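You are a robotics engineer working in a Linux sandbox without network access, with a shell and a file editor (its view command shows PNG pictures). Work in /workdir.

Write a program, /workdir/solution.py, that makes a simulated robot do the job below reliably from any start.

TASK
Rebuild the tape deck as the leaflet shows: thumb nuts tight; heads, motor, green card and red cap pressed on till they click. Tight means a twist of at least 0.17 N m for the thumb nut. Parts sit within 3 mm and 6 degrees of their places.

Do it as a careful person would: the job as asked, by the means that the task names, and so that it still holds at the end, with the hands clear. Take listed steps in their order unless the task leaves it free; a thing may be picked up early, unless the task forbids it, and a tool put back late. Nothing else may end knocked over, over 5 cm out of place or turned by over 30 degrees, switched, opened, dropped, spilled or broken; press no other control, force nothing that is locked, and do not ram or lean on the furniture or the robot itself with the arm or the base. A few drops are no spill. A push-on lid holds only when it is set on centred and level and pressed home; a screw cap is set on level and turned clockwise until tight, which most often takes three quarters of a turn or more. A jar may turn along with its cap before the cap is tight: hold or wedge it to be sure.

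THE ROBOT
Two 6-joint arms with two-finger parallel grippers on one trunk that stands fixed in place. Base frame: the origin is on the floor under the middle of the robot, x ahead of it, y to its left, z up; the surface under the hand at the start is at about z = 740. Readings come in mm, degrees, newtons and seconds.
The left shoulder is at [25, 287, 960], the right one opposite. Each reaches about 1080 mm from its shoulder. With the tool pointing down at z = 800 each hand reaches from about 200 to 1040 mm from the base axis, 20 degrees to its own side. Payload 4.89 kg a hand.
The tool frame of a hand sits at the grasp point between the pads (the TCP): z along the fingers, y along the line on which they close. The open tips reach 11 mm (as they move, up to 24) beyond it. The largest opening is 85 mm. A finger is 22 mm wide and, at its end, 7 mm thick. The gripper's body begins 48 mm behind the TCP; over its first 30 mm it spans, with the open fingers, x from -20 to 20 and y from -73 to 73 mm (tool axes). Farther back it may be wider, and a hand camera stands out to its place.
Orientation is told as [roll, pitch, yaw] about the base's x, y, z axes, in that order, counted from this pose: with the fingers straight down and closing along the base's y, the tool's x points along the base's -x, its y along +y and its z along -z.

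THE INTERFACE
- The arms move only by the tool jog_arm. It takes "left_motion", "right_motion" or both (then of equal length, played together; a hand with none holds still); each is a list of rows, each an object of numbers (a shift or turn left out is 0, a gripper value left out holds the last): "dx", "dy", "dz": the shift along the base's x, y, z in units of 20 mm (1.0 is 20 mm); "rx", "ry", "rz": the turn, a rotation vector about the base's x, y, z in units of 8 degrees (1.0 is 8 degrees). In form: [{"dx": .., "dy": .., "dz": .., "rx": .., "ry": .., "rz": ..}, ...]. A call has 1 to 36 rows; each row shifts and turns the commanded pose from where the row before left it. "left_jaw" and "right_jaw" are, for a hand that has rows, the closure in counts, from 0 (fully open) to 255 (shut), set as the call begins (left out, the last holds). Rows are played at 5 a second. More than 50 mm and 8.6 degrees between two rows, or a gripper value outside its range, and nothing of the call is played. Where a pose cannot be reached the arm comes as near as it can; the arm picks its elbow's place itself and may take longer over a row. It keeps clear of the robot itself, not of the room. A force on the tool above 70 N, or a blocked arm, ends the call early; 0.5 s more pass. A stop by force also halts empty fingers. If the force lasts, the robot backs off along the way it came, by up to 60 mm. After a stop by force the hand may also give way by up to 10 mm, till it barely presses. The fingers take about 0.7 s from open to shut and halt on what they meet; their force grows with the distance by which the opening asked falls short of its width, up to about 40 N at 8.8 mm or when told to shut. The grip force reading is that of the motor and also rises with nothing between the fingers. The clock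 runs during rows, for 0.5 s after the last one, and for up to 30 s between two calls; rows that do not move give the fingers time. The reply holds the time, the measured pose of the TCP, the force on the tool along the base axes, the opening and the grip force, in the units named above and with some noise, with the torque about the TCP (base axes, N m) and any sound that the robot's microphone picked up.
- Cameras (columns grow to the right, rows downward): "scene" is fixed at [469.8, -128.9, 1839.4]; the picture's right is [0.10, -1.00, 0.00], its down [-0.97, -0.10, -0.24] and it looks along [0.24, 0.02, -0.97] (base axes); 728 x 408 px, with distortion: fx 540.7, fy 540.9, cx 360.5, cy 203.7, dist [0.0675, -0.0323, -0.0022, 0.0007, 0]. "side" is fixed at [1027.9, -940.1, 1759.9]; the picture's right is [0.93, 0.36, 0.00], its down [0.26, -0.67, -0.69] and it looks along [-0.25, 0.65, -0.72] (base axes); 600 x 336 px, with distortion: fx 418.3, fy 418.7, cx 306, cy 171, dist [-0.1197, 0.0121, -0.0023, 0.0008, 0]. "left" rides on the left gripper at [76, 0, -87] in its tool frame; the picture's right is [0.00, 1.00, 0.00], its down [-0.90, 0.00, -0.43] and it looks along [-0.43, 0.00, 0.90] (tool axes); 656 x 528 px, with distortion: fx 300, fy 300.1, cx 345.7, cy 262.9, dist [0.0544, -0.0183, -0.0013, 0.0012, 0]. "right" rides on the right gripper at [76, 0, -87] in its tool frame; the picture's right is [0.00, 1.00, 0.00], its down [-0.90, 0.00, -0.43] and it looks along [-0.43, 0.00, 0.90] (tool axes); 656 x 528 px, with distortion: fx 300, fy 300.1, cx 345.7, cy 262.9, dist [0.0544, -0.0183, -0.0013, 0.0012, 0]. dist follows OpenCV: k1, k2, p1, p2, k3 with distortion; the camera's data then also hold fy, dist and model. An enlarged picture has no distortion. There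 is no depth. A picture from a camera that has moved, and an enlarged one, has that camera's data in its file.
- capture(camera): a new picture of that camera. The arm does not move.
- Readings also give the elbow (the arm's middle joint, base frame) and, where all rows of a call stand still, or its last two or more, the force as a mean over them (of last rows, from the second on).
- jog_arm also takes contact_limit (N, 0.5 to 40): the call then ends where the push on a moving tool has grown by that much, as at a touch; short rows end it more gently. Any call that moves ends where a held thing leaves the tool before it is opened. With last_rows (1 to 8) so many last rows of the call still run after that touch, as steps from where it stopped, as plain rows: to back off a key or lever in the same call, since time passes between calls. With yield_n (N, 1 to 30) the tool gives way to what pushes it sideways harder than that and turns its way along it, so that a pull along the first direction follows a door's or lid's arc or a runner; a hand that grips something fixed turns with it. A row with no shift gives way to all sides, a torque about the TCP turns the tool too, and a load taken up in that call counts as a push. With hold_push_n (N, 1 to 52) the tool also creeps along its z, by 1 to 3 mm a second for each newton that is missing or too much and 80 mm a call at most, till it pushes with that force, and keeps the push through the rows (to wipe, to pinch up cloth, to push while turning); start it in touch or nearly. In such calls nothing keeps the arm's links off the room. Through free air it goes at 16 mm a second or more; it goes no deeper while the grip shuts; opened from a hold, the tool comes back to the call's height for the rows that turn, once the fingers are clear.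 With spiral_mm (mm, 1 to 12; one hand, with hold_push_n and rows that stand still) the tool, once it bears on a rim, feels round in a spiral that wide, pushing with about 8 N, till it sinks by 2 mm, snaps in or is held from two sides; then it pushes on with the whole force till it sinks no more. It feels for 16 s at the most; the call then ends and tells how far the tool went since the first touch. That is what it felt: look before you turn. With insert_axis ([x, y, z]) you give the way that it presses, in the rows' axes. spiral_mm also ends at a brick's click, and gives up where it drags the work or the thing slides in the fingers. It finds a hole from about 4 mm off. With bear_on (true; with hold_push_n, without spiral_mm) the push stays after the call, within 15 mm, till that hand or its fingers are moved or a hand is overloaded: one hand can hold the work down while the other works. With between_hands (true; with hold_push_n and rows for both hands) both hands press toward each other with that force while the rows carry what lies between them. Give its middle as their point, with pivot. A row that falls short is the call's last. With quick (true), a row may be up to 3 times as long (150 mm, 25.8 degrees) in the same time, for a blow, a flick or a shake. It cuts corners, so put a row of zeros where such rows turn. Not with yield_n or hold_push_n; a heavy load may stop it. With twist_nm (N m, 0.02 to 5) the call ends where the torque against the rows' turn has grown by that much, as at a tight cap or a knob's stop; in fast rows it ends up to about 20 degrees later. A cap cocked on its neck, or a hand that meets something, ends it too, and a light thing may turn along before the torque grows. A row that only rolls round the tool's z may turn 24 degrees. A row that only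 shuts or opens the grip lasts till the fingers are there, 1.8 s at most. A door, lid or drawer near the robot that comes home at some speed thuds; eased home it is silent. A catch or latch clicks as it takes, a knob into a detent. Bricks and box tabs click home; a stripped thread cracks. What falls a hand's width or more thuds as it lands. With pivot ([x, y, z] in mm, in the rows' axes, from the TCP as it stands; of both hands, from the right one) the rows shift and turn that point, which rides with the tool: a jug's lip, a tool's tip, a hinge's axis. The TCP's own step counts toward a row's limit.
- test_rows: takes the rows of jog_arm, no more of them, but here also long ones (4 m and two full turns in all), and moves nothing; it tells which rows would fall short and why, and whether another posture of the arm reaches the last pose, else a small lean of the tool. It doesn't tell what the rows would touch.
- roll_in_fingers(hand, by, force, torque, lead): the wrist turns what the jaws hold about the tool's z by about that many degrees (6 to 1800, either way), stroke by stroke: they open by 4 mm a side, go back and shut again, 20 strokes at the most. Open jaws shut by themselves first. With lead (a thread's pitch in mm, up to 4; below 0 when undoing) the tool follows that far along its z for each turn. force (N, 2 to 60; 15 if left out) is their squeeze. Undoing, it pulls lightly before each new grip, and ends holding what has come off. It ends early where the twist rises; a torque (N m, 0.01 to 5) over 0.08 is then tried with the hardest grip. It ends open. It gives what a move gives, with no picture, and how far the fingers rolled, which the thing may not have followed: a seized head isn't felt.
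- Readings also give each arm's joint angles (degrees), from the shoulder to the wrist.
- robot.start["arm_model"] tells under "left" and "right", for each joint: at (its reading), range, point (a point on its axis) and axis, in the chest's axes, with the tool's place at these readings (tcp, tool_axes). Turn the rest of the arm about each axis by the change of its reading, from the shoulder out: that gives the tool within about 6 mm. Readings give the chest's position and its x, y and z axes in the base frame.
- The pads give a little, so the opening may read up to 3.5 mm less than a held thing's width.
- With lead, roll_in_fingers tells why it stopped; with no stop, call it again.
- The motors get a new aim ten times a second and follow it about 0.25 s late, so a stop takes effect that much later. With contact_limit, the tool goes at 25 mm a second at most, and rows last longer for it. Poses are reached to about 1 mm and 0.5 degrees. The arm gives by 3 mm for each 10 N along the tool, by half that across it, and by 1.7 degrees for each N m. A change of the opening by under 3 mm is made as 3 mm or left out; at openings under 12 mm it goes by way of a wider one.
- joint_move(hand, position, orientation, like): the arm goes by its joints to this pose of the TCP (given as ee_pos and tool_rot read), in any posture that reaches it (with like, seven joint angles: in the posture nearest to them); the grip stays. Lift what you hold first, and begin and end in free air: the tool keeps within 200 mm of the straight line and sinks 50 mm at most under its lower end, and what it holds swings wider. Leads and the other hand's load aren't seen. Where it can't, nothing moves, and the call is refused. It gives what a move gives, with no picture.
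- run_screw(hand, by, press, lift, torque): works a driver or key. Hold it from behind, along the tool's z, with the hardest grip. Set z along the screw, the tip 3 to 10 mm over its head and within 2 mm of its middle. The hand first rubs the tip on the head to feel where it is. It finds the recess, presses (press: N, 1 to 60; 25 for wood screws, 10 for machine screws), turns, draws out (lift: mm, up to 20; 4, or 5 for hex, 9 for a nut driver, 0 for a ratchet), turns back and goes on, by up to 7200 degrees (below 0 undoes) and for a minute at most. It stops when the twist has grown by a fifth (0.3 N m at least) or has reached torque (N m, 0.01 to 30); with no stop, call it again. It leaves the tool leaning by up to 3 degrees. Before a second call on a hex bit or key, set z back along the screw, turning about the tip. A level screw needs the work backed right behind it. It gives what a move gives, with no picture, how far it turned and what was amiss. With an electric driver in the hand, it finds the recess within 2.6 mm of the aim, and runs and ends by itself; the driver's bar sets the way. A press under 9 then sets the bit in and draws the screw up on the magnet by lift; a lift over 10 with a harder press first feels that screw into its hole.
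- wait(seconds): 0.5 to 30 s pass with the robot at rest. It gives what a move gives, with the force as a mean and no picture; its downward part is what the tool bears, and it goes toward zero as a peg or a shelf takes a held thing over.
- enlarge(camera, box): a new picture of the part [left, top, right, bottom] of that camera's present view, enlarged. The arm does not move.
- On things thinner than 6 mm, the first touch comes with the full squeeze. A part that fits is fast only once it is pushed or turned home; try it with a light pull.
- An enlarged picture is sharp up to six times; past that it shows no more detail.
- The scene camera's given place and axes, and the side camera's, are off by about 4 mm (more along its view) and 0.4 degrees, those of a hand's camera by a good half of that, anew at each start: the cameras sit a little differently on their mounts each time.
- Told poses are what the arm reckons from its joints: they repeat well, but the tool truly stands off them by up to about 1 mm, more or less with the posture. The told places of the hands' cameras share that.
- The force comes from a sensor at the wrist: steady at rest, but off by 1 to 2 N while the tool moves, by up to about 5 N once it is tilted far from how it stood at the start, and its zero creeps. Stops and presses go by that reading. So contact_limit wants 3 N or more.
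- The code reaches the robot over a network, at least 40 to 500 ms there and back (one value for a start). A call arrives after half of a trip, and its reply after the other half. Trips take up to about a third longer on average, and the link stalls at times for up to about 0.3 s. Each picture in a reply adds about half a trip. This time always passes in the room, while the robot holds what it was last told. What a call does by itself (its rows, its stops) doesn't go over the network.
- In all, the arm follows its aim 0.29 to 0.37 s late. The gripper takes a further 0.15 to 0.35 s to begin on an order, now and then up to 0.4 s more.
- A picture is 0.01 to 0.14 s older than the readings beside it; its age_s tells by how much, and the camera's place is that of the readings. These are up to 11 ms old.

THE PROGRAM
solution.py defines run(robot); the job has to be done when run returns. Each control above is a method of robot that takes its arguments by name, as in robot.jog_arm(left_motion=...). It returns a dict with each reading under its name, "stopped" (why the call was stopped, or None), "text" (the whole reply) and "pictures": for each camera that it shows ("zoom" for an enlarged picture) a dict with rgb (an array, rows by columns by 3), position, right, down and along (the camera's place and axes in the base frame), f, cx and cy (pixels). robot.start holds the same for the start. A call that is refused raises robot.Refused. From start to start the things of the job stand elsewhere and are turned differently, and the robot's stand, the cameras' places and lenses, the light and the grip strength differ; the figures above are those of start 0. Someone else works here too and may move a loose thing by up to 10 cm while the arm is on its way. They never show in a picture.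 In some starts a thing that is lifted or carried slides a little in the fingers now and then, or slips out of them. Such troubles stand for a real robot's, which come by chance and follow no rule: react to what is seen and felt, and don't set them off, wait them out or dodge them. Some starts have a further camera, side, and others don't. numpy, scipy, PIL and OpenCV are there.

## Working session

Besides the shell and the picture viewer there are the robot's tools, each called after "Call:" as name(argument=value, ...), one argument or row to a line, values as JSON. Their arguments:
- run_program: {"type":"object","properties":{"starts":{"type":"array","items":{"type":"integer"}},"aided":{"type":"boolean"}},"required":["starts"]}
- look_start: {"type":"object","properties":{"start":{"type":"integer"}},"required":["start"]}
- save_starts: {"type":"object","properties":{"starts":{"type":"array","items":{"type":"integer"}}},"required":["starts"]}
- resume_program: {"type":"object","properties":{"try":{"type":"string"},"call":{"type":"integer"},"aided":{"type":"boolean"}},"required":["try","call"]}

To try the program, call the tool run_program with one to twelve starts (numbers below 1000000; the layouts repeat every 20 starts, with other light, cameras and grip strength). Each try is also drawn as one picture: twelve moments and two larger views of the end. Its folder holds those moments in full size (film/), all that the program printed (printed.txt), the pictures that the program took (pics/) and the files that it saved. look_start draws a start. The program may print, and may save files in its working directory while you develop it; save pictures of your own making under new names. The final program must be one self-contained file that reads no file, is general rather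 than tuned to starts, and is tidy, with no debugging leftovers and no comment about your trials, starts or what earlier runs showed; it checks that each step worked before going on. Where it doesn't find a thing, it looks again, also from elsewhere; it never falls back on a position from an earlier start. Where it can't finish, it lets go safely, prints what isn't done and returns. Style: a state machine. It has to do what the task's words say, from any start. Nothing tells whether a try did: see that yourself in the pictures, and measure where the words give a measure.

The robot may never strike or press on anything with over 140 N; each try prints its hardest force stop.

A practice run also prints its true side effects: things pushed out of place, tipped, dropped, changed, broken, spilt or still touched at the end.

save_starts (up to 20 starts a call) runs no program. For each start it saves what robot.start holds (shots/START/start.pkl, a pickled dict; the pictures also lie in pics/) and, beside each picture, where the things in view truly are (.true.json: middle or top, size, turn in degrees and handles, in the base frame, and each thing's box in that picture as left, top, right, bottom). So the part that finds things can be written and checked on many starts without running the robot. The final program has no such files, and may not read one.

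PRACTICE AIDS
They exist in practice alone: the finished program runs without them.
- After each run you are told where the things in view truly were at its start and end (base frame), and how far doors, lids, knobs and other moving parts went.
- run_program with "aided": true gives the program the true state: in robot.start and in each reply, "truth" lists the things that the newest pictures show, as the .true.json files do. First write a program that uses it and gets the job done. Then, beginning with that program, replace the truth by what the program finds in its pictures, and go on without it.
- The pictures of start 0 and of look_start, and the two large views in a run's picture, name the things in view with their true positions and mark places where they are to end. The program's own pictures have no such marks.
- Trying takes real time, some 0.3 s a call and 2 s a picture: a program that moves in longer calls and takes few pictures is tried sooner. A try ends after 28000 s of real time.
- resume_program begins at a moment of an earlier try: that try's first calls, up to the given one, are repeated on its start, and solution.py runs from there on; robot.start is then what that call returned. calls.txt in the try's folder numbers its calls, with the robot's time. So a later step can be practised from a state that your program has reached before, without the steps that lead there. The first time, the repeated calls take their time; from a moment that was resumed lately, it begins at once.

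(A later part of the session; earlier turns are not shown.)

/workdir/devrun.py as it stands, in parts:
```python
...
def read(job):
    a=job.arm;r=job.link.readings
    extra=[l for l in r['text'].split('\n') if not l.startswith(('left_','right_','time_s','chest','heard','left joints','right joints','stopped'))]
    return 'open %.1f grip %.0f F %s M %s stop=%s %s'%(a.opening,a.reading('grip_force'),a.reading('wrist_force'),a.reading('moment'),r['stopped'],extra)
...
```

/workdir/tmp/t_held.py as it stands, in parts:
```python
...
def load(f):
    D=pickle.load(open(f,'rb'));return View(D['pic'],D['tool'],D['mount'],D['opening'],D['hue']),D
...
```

```bash
cd /workdir && cat > tmp/seq40.py <<'E'
import json,glob,os
for d in sorted(glob.glob('runs/040_*')):
    rows=[]
    for f in sorted(glob.glob(d+'/pics/*_zoom.json')):
        j=json.load(open(f)); rows.append((int(os.path.basename(f)[:3]),j['position'][2],j['f']))
    print(d)
    print(' '.join(f"{'*' if z>1010 else ''}{n}:{z-740:.0f}" for n,z,f in rows[28:]))
E
python tmp/seq40.py
```

```text
runs/040_start124
*64:371 66:261 69:183 75:88 79:182 86:220 92:125 95:221 98:210 106:219 110:218 116:123 119:219 122:208 127:219 130:208 135:112 139:207 141:198 165:206 167:210 173:115 176:211 178:181 185:212 189:211 194:116 197:212 199:176 205:209 208:210 213:115 217:211 219:177 226:213 228:235 233:140 *239:386 241:209 243:210 245:210 251:140 254:128 260:214 262:215 265:214 270:119 273:215 275:161 285:203 288:236 293:140 297:128 303:216 308:121 311:218 313:161 322:207 324:208 329:112 332:208 334:177 342:188 344:233 349:138 352:130 358:222 364:127 367:222 369:167 380:206 384:235 389:139 *395:386 397:216 399:216 401:216 407:140 410:131 416:220 418:220 420:220 426:119 429:215 431:159 439:198 442:212 447:117 450:213 453:174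 460:210 463:211 468:116 471:212 473:168 478:209 481:190 486:96 489:191 495:212 500:117 503:212 505:175 510:212 514:212 519:117 522:213 524:169 530:212 532:212 537:117 540:213 542:171 550:213 553:206 558:111 561:206 563:197 570:203 573:208 578:113 *585:387 587:205 589:206 591:206 596:103 599:240 605:206 607:206 609:206 615:114 618:208 620:201 645:211 648:205 650:205 652:205 657:112 660:208 662:200 679:209
runs/040_start126
*64:371 66:261 69:219 75:125 79:222 81:210 89:221 93:219 *103:358 105:219 111:124 115:221 117:209 124:221 126:207 132:113 135:208 137:197 159:212 161:210 166:114 170:211 172:179 177:211 181:211 186:116 189:213 191:177 199:209 202:211 207:116 211:212 213:177 220:210 222:206 227:112 231:205 237:235 242:141 246:128 252:214 257:120 260:216 262:162 274:203 278:128 283:33 286:236 292:215 298:120 301:216 303:161 314:202 317:207 322:112 325:207 327:178 336:189 339:232 344:138 347:130 353:222 358:127 362:223 364:167 375:208 379:235 384:140 387:131 393:214 398:119 401:215 404:160 410:205 412:211 417:116 420:212 422:173 429:212 431:211 437:116 440:213 442:169 449:212 451:212 456:117 459:213 461:174 467:209 470:211 475:116 478:212 480:169 485:210 487:212 493:117 496:213 498:170 505:213 507:206 512:112 515:207 517:201 527:206 533:206 538:112 541:208 543:199 550:208 554:207 559:113 562:208 564:200 580:209 582:208 587:113 590:209 592:200 613:213
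runs/040_start127
*63:371 65:261 68:221 74:125 78:221 80:210 88:217 92:218 98:124 102:220 104:210 111:216 113:208 119:112 122:208 124:198 143:207 145:211 151:115 154:211 156:181 163:211 167:211 172:116 175:212 177:176 184:212 187:210 193:115 196:211 198:176 205:211 207:149 213:53 216:230 222:214 228:120 231:216 233:161 241:215 244:235 249:140 253:128 259:215 264:120 267:216 269:162 279:202 281:207 286:113 289:209 291:178 300:189 302:158 307:64 310:223 317:222 322:127 325:224 327:167 337:213 340:235 345:140 348:130 355:215 360:120 363:216 365:160 374:196 378:212 383:117 386:212 388:175 395:210 399:211 404:116 407:212 409:167 416:209 418:210 423:116 426:212 429:174 434:212 437:212 442:116 445:212 447:168 454:212 457:212 462:116 465:213 467:170 472:208 475:206 480:112 484:208 486:204 493:206 499:207 504:110 507:206 509:202 514:206 521:206 526:111 529:206 531:202 538:208 541:208 546:114 550:209 552:200 569:207 571:208 576:113 579:210 581:201 598:214
runs/040_start128
*64:370 66:262 70:220 76:125 80:222 83:210 91:221 95:218 101:124 105:219 107:208 114:216 116:207 122:112 125:207 127:197 146:207 148:211 154:115 157:211 159:180 165:211 168:210 173:116 176:212 178:178 186:210 188:210 193:116 196:212 199:176 204:208 206:128 211:34 215:235 221:214 226:120 229:216 232:161 241:208 245:129 250:34 253:235 259:215 265:120 268:216 270:162 278:206 281:207 286:113 289:209 291:179 300:190 303:233 308:138 311:129 318:222 323:127 326:223 328:166 336:213 340:235 345:140 348:130 354:214 360:119 363:215 365:160 372:198 375:212 381:118 384:213 386:175 393:214 396:211 401:116 405:211 407:168 414:208 416:211 421:117 424:213 426:174 432:213 435:212 440:118 443:214 445:170 451:214 453:212 459:117 462:213 464:171 471:212 473:206 478:112 481:207 483:199 491:208 493:208 498:113 501:209 503:200 520:213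 523:207 529:112 532:207 534:199 550:209
runs/040_start129
*64:370 66:261 69:221 75:126 79:222 81:212 90:222 *93:427 *95:427 *97:427 *98:427 *100:396 *101:396 *104:426 *105:426 *107:427 *108:427 *112:426 *113:426 *115:426 *116:426 *119:396 *120:396 *122:426 *123:426 *125:426 *126:426 129:219 134:124 138:220 140:209 148:217 150:207 156:112 159:208 161:198 185:209 187:210 192:117 196:212 198:182 206:213 210:211 215:117 218:213 220:177 225:212 229:211 234:116 237:211 239:176 245:212 247:235 252:140 *258:387 261:212 263:214 265:212 271:140 274:128 280:215 282:214 285:214 290:119 294:215 296:161 305:208 308:129 *312:354 315:128 320:33 323:235 330:214 335:120 338:216 340:161 347:204 349:206 355:112 358:208 360:178 367:197 370:138 375:44 379:232 385:223 390:127 393:223 395:167 406:206 409:128 414:33 417:238 424:214 429:119 432:215 434:159 443:198 445:211 450:117 453:214 456:175 463:209 *467:426 *468:426 *470:426 *471:427 *473:396 *474:396 *476:427 *477:427 *479:427 *480:427 *483:427 *484:427 *486:426 *487:426 *489:396 *490:396 *493:426 *494:426 *496:426 *497:426 499:211 504:117 507:212 509:169 516:213 518:211 523:116 527:213 529:174 536:212 539:211 544:116 547:211 555:211 560:117 563:213 565:169 572:209 574:211 579:116 582:212 584:169 589:212 591:206 597:111 600:207 602:199 608:208 611:208 616:113 619:209 621:201 638:210 641:208 646:112 649:208 651:200 668:207
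runs/040_start130
*64:370 66:261 69:220 75:125 79:221 81:215 90:225 94:218 100:123 *105:386 108:228 110:228 113:227 119:124 *126:386 128:228 131:228 133:228 139:123 143:219 145:207 153:216 156:208 162:113 165:208 167:198 186:211 189:211 195:115 198:210 200:180 207:211 211:211 216:116 219:212 221:176 227:209 230:211 235:115 238:212 241:176 246:208 248:128 253:33 256:235 263:214 268:119 271:216 273:160 282:206 285:236 290:141 293:129 300:215 305:119 308:215 310:160 319:210 321:207 326:111 329:207 331:206 337:206 343:112 346:209 348:177 355:195 357:234 362:138 366:128 372:222 377:127 380:223 382:167 392:212 395:235 400:140 403:131 410:214 415:120 418:215 420:160 426:206 429:212 435:117 438:212 440:174 447:209 450:211 455:116 458:212 460:169 466:209 468:212 473:117 476:213 478:174 485:209 488:212 494:117 497:213 499:169 504:209 506:211 511:117 514:213 516:175 521:213 524:206 529:111 532:207 534:198 541:207 543:207 548:113 551:208 553:200 569:210 572:207 578:112 581:208 583:199 599:208
runs/040_start131
*64:371 66:260 69:221 75:126 79:222 81:211 88:222 92:198 98:103 102:197 109:218 115:124 118:219 120:209 128:216 132:208 138:114 141:210 143:198 161:210 164:211 170:116 173:212 175:182 183:211 186:211 191:116 195:212 197:178 204:214 207:210 213:116 216:211 218:176 223:212 225:235 231:140 234:128 240:215 246:120 249:216 251:160 260:204 264:235 269:140 272:130 278:215 284:120 287:216 289:161 299:206 301:208 306:112 309:208 311:178 319:197 322:233 327:137 330:130 336:222 342:127 345:223 347:166 355:211 357:169 362:74 366:223 373:215 378:120 381:215 383:161 393:199 396:213 401:117 404:213 406:174 414:209 417:211 422:116 425:212 427:169 434:212 437:211 442:117 445:213 447:174 454:209 457:212 462:117 466:212 468:170 475:210 477:174 482:80 485:174 491:212 497:117 500:212 502:172 509:210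 512:206 517:111 520:207 522:199 528:208 530:170 535:74 538:170 545:208 551:113 554:209 556:200 573:210 576:208 581:113 585:209 587:200 604:210
runs/040_start132
*64:370 66:261 70:221 *80:359 82:220 88:125 91:221 94:210 100:220 102:218 108:124 112:220 114:209 122:219 124:208 130:114 133:210 136:199 152:211 156:210 161:116 164:212 166:182 173:213 176:211 181:115 185:211 187:176 194:212 198:210 203:116 206:212 208:177 216:208 218:129 223:33 226:235 233:214 238:120 241:214 243:161 255:199 258:236 264:141 267:129 273:214 278:120 282:217 284:161 294:202 296:207 302:112 305:209 307:178 315:160 318:188 326:202 328:233 333:137 336:130 343:222 348:128 351:224 353:168 361:215 363:129 368:33 371:238 377:215 383:119 386:216 388:160 397:199 399:212 404:117 407:213 409:175 417:213 420:211 425:118 428:214 430:170 438:210 440:212 445:117 448:213 450:175 456:214 459:211 465:117 468:213 470:169 476:212 478:212 483:117 486:214 488:170 496:213 498:207 503:112 506:207 508:199 513:208 516:208 522:113 525:207 532:207 537:113 540:209 542:201 566:213 569:207 574:112 577:208 579:198 595:208
runs/040_start133
*64:372 66:260 69:221 75:125 79:221 81:211 88:222 92:218 98:124 102:219 104:209 112:216 116:208 122:113 125:209 128:198 144:208 148:210 153:117 156:213 158:182 164:213 167:212 173:115 176:211 178:176 184:211 188:210 193:116 196:212 198:176 206:211 208:148 213:53 216:230 223:214 228:119 231:214 233:160 243:205 246:236 251:140 255:128 261:216 266:120 269:216 271:161 280:206 282:206 287:112 290:208 292:178 301:196 304:232 309:137 312:129 319:222 324:128 327:224 329:169 339:213 341:127 346:32 349:238 355:215 361:119 364:215 366:160 373:205 376:212 382:117 385:214 387:175 392:209 395:212 400:117 403:213 406:169 414:210 416:212 421:116 424:212 426:174 434:209 437:212 *445:362 448:190 454:96 457:191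 463:211 468:116 471:212 473:168 480:212 484:212 489:117 492:212 494:170 501:210 504:205 510:112 513:208 515:200 520:208 *522:376 524:208 529:112 532:209 534:199 550:208 552:207 557:113 560:210 562:201 579:212
runs/040_start134
*66:371 69:261 72:221 78:125 82:221 91:220 97:125 101:222 103:210 109:217 111:218 117:124 121:219 123:209 131:220 133:207 139:113 142:209 144:198 161:209 163:210 169:115 172:212 174:181 180:212 184:211 189:118 192:214 194:178 201:210 204:210 210:115 213:212 215:176 222:212 225:128 230:34 233:235 239:215 245:120 248:216 250:162 262:198 265:149 270:55 274:231 280:216 285:119 288:215 291:161 297:211 299:187 304:91 307:186 315:206 320:112 323:208 325:178 334:196 337:232 342:137 345:130 352:222 357:127 360:222 362:166 370:211 373:234 378:140 381:131 388:214 393:119 396:215 398:160 405:196 408:155 414:61 417:155 423:212 428:117 431:212 433:175 439:212 442:211 447:117 450:213 452:169 457:212 459:174 465:80 468:174 474:211 479:117 482:212 484:174 489:209 491:212 497:116 500:212 502:169 509:209 512:212 517:117 520:212 522:170 528:208 531:207 *534:351 536:206 541:110 544:206 546:198 552:203 *554:384 558:208 563:114 566:209 568:201 583:213 586:207 591:112 594:208 596:199 613:209
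```

```bash
cd /workdir && cat > tmp/mont40.py <<'E'
import cv2,numpy as np,sys
def sheet(rows,name):
    out=[]
    for s,ns in rows:
        r=[]
        for n in ns:
            im=cv2.resize(cv2.imread(f'runs/040_start{s}/pics/{n:03d}_zoom.png'),(320,256),interpolation=cv2.INTER_AREA)
            cv2.putText(im,f'{s}:{n}',(4,20),0,0.7,(0,255,255),2); r.append(im)
        while len(r)<5: r.append(np.zeros_like(r[0]))
        out.append(np.hstack(r))
    cv2.imwrite(name,np.vstack(out),[1,88])
sheet([(124,(228,233,239,241,251)),(124,(384,389,395,397,407)),(124,(573,578,585,587,596)),(129,(247,252,258,261,271)),(129,(305,308,312,315,320))],'tmp/r1.jpg')
sheet([(130,(94,100,105,108,119)),(130,(113,119,126,128,139)),(130,(321,326,329,331,337)),(126,(89,93,103,105,111)),(132,(66,70,80,82,88))],'tmp/r2.jpg')
sheet([(133,(434,437,445,448,454)),(133,(513,515,520,522,524)),(134,(528,531,534,536,541)),(134,(544,546,552,554,558)),(134,(72,78,82,91,97))],'tmp/r3.jpg')
sheet([(132,(305,307,315,318,326)),(132,(516,522,525,532,537)),(129,(79,81,90,129,134)),(129,(453,456,463,499,504)),(124,(69,75,79,86,92))],'tmp/r4.jpg')
E
python tmp/mont40.py
```

```text
(no output)
```

View /workdir/tmp/r1.jpg

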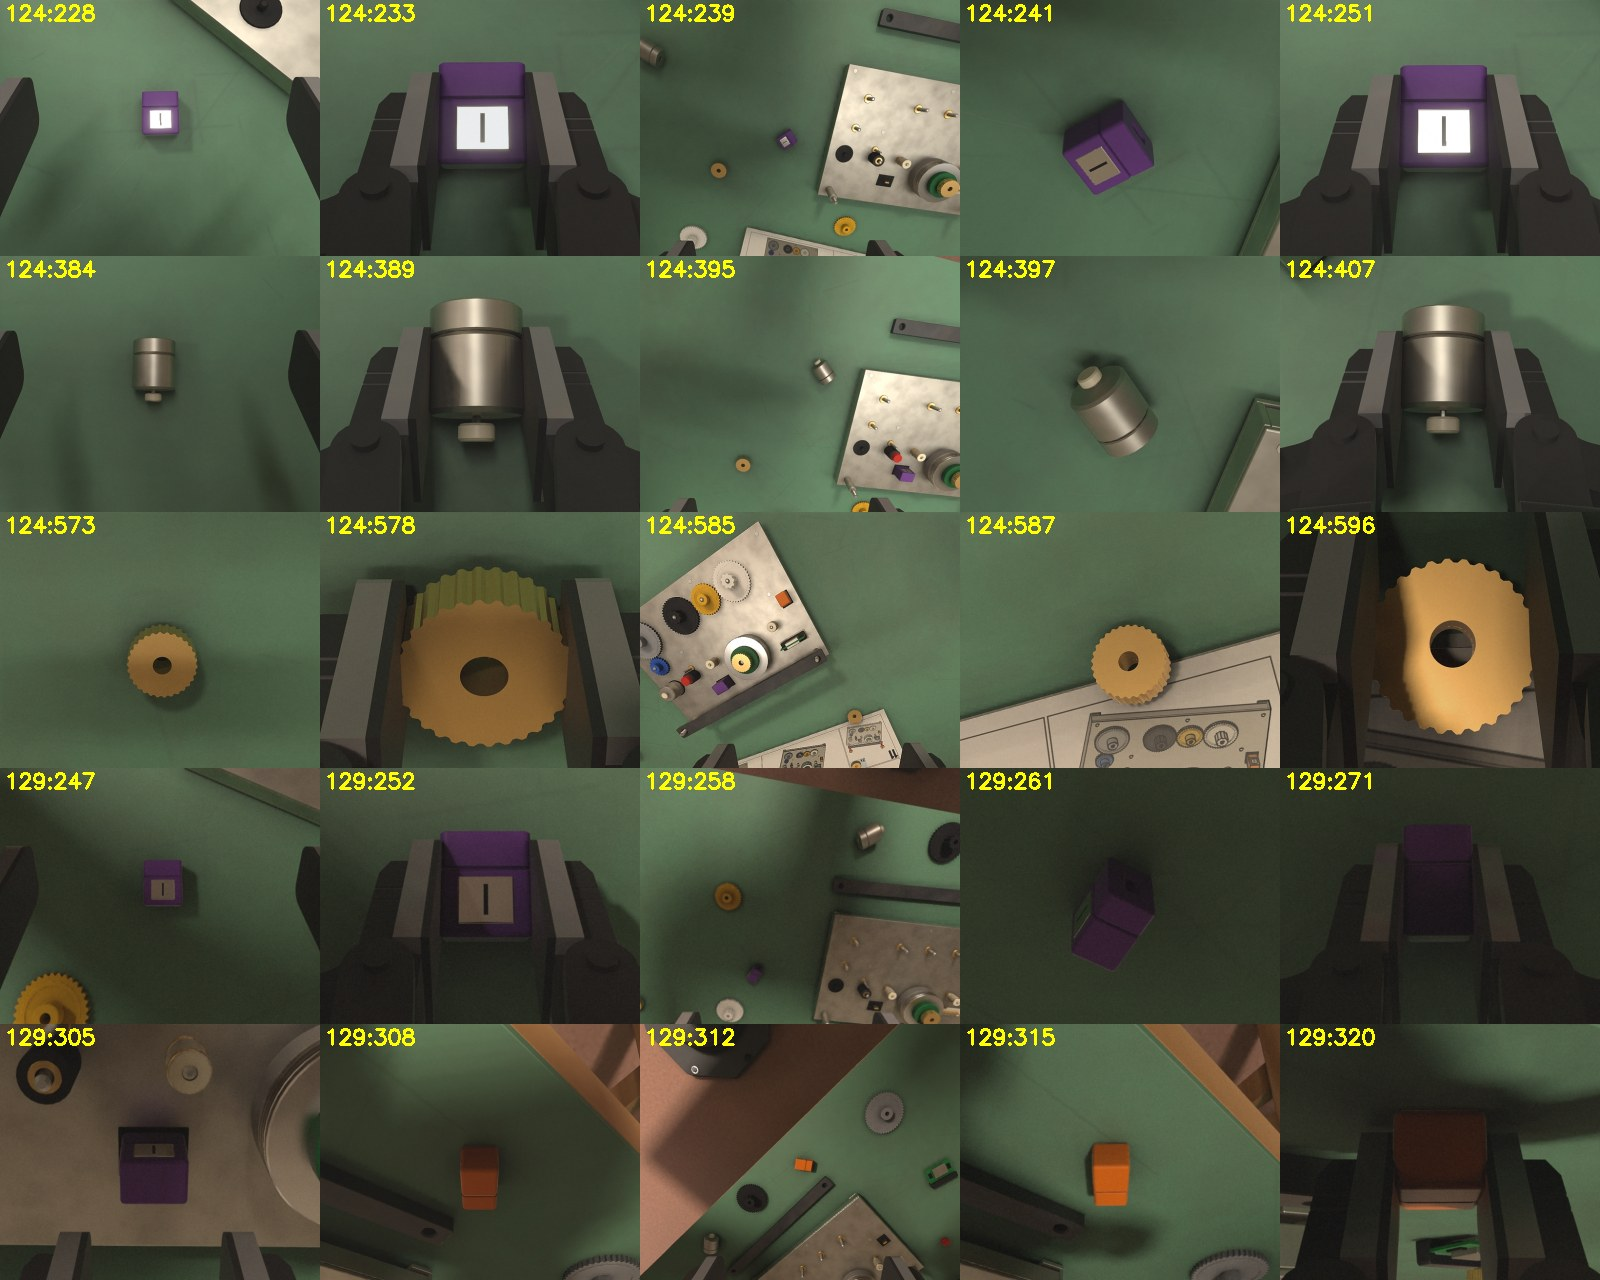

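View /workdir/tmp/r2.jpg

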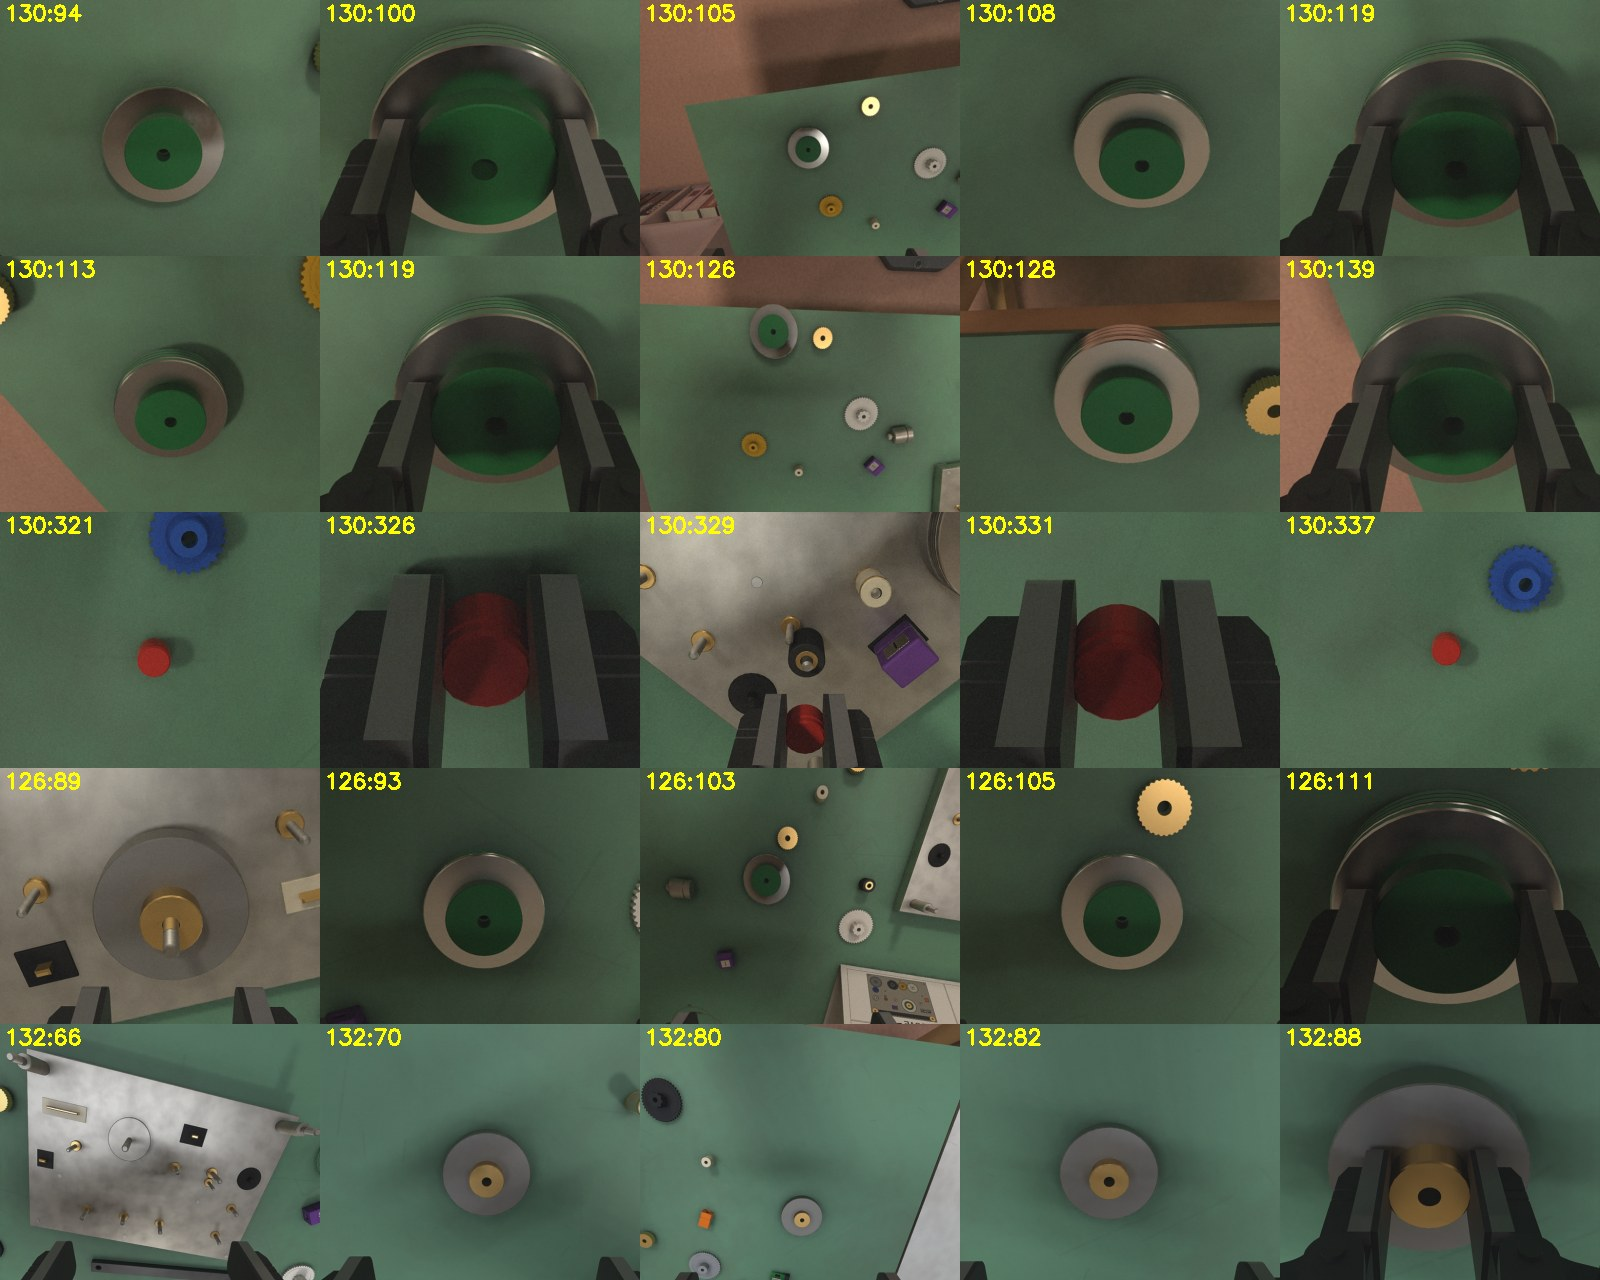

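View /workdir/tmp/r3.jpg

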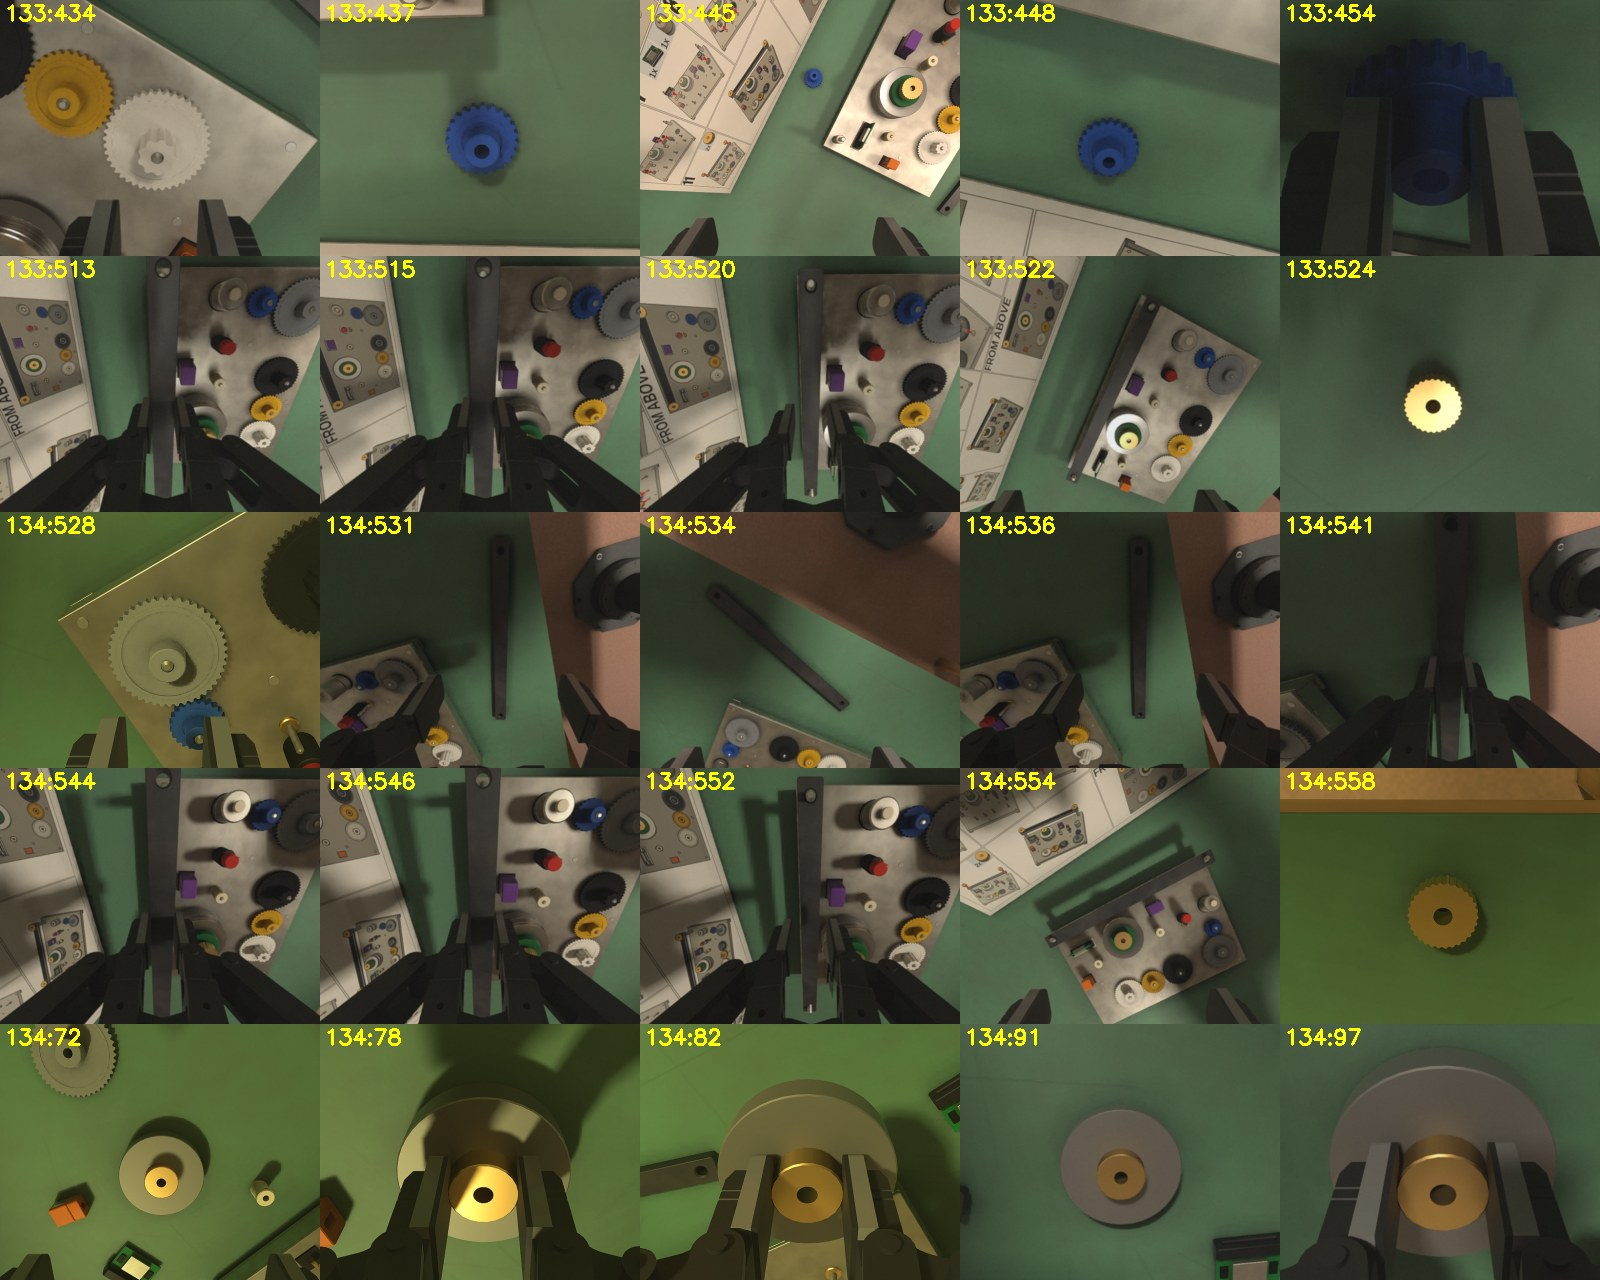

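View /workdir/tmp/r4.jpg

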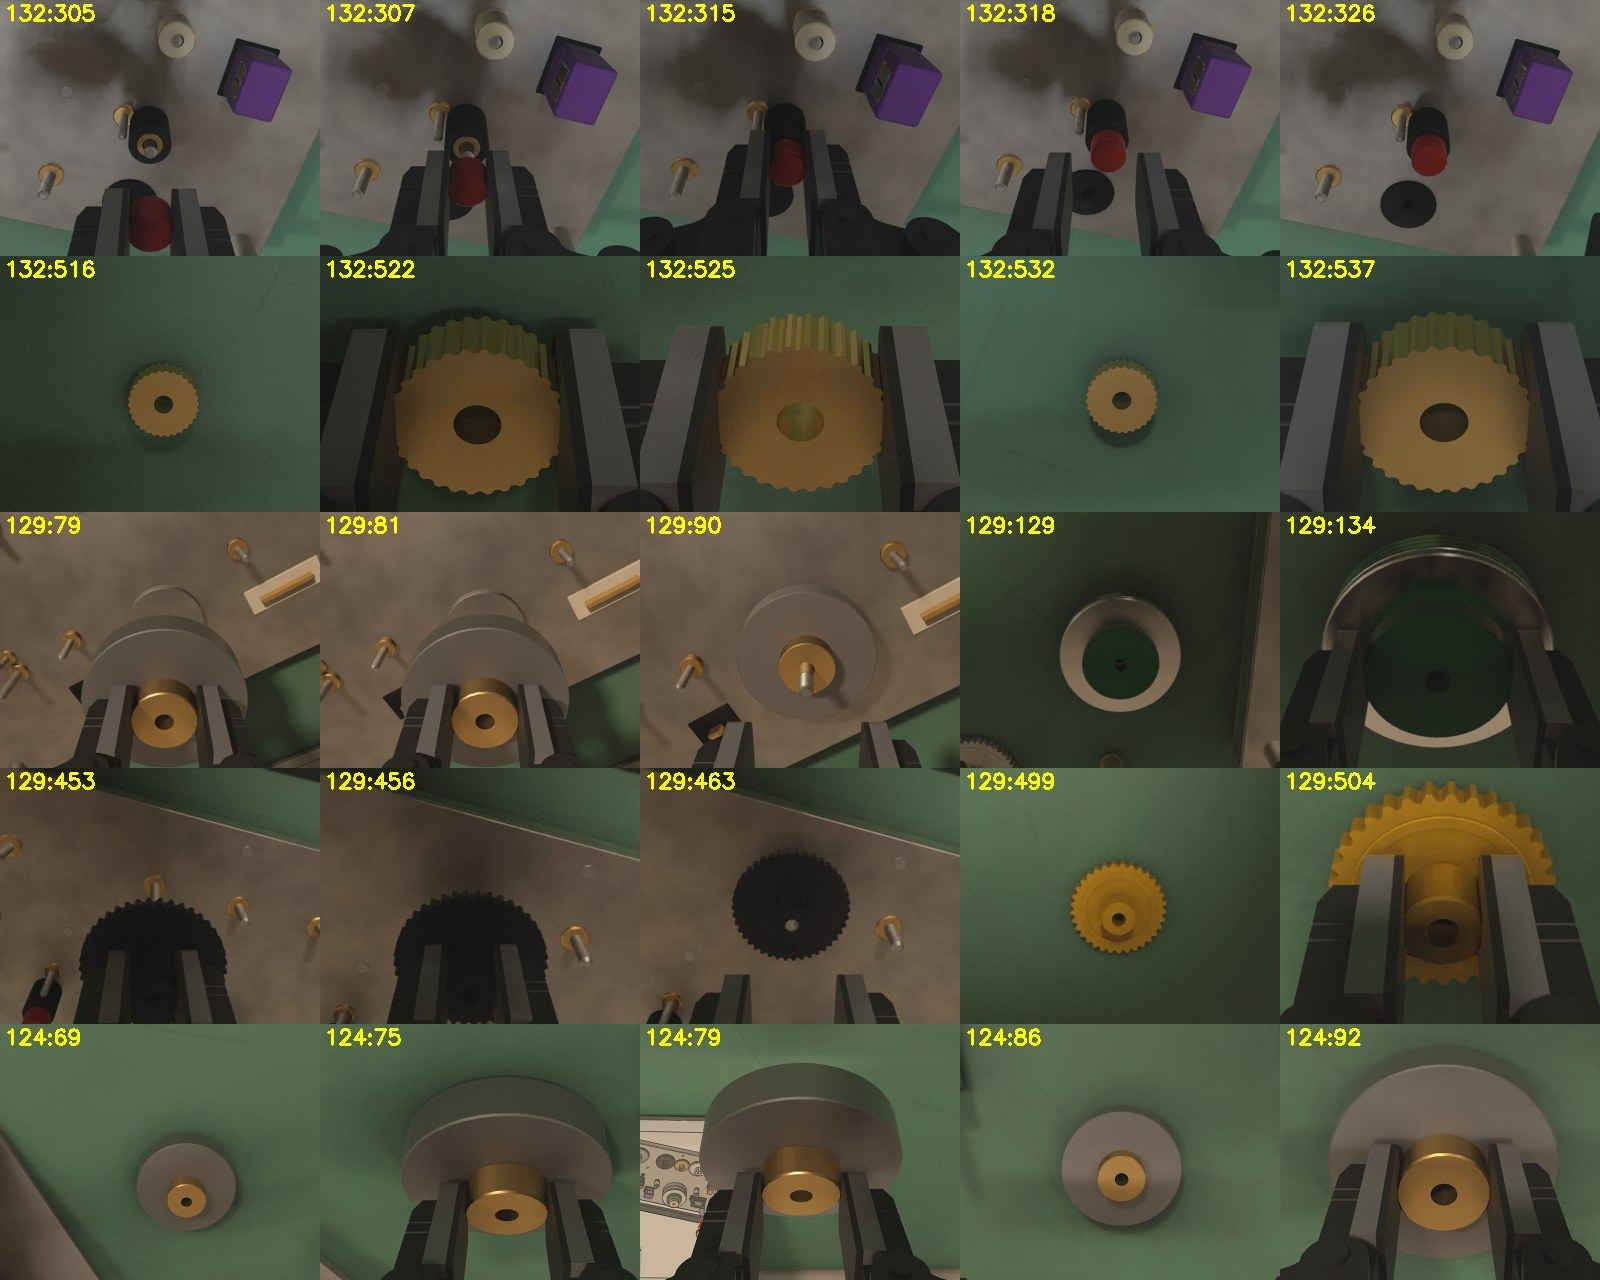

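```bash
cd /workdir && python - <<'E'
import glob,os
d='runs/040_start132'
pics=sorted(int(os.path.basename(f)[:3]) for f in glob.glob(d+'/pics/*_zoom.json'))
L=open(d+'/calls.txt').read().splitlines()
en=[i for i,l in enumerate(L) if 'enlarge' in l]
m=dict(zip(en,pics))
a=[i for i in en if m[i]==307][0]; b=[i for i in en if m[i]==326][0]
for i in range(a,b+2): print(L[i], m.get(i,''))
E
```

```text
270 642.7 s enlarge 307
271 644.1 s jog_arm 
272 645.5 s jog_arm 
273 647.0 s jog_arm 
274 648.6 s jog_arm 
275 651.3 s jog_arm 
276 653.8 s jog_arm 
277 656.5 s jog_arm 
278 656.6 s enlarge 315
279 659.2 s jog_arm 
280 660.8 s jog_arm 
281 661.0 s enlarge 318
282 662.6 s jog_arm 
283 663.9 s jog_arm 
284 665.8 s jog_arm 
285 668.6 s jog_arm 
286 670.2 s jog_arm 
287 672.4 s jog_arm 
288 672.6 s enlarge 326
289 676.4 s jog_arm 
```

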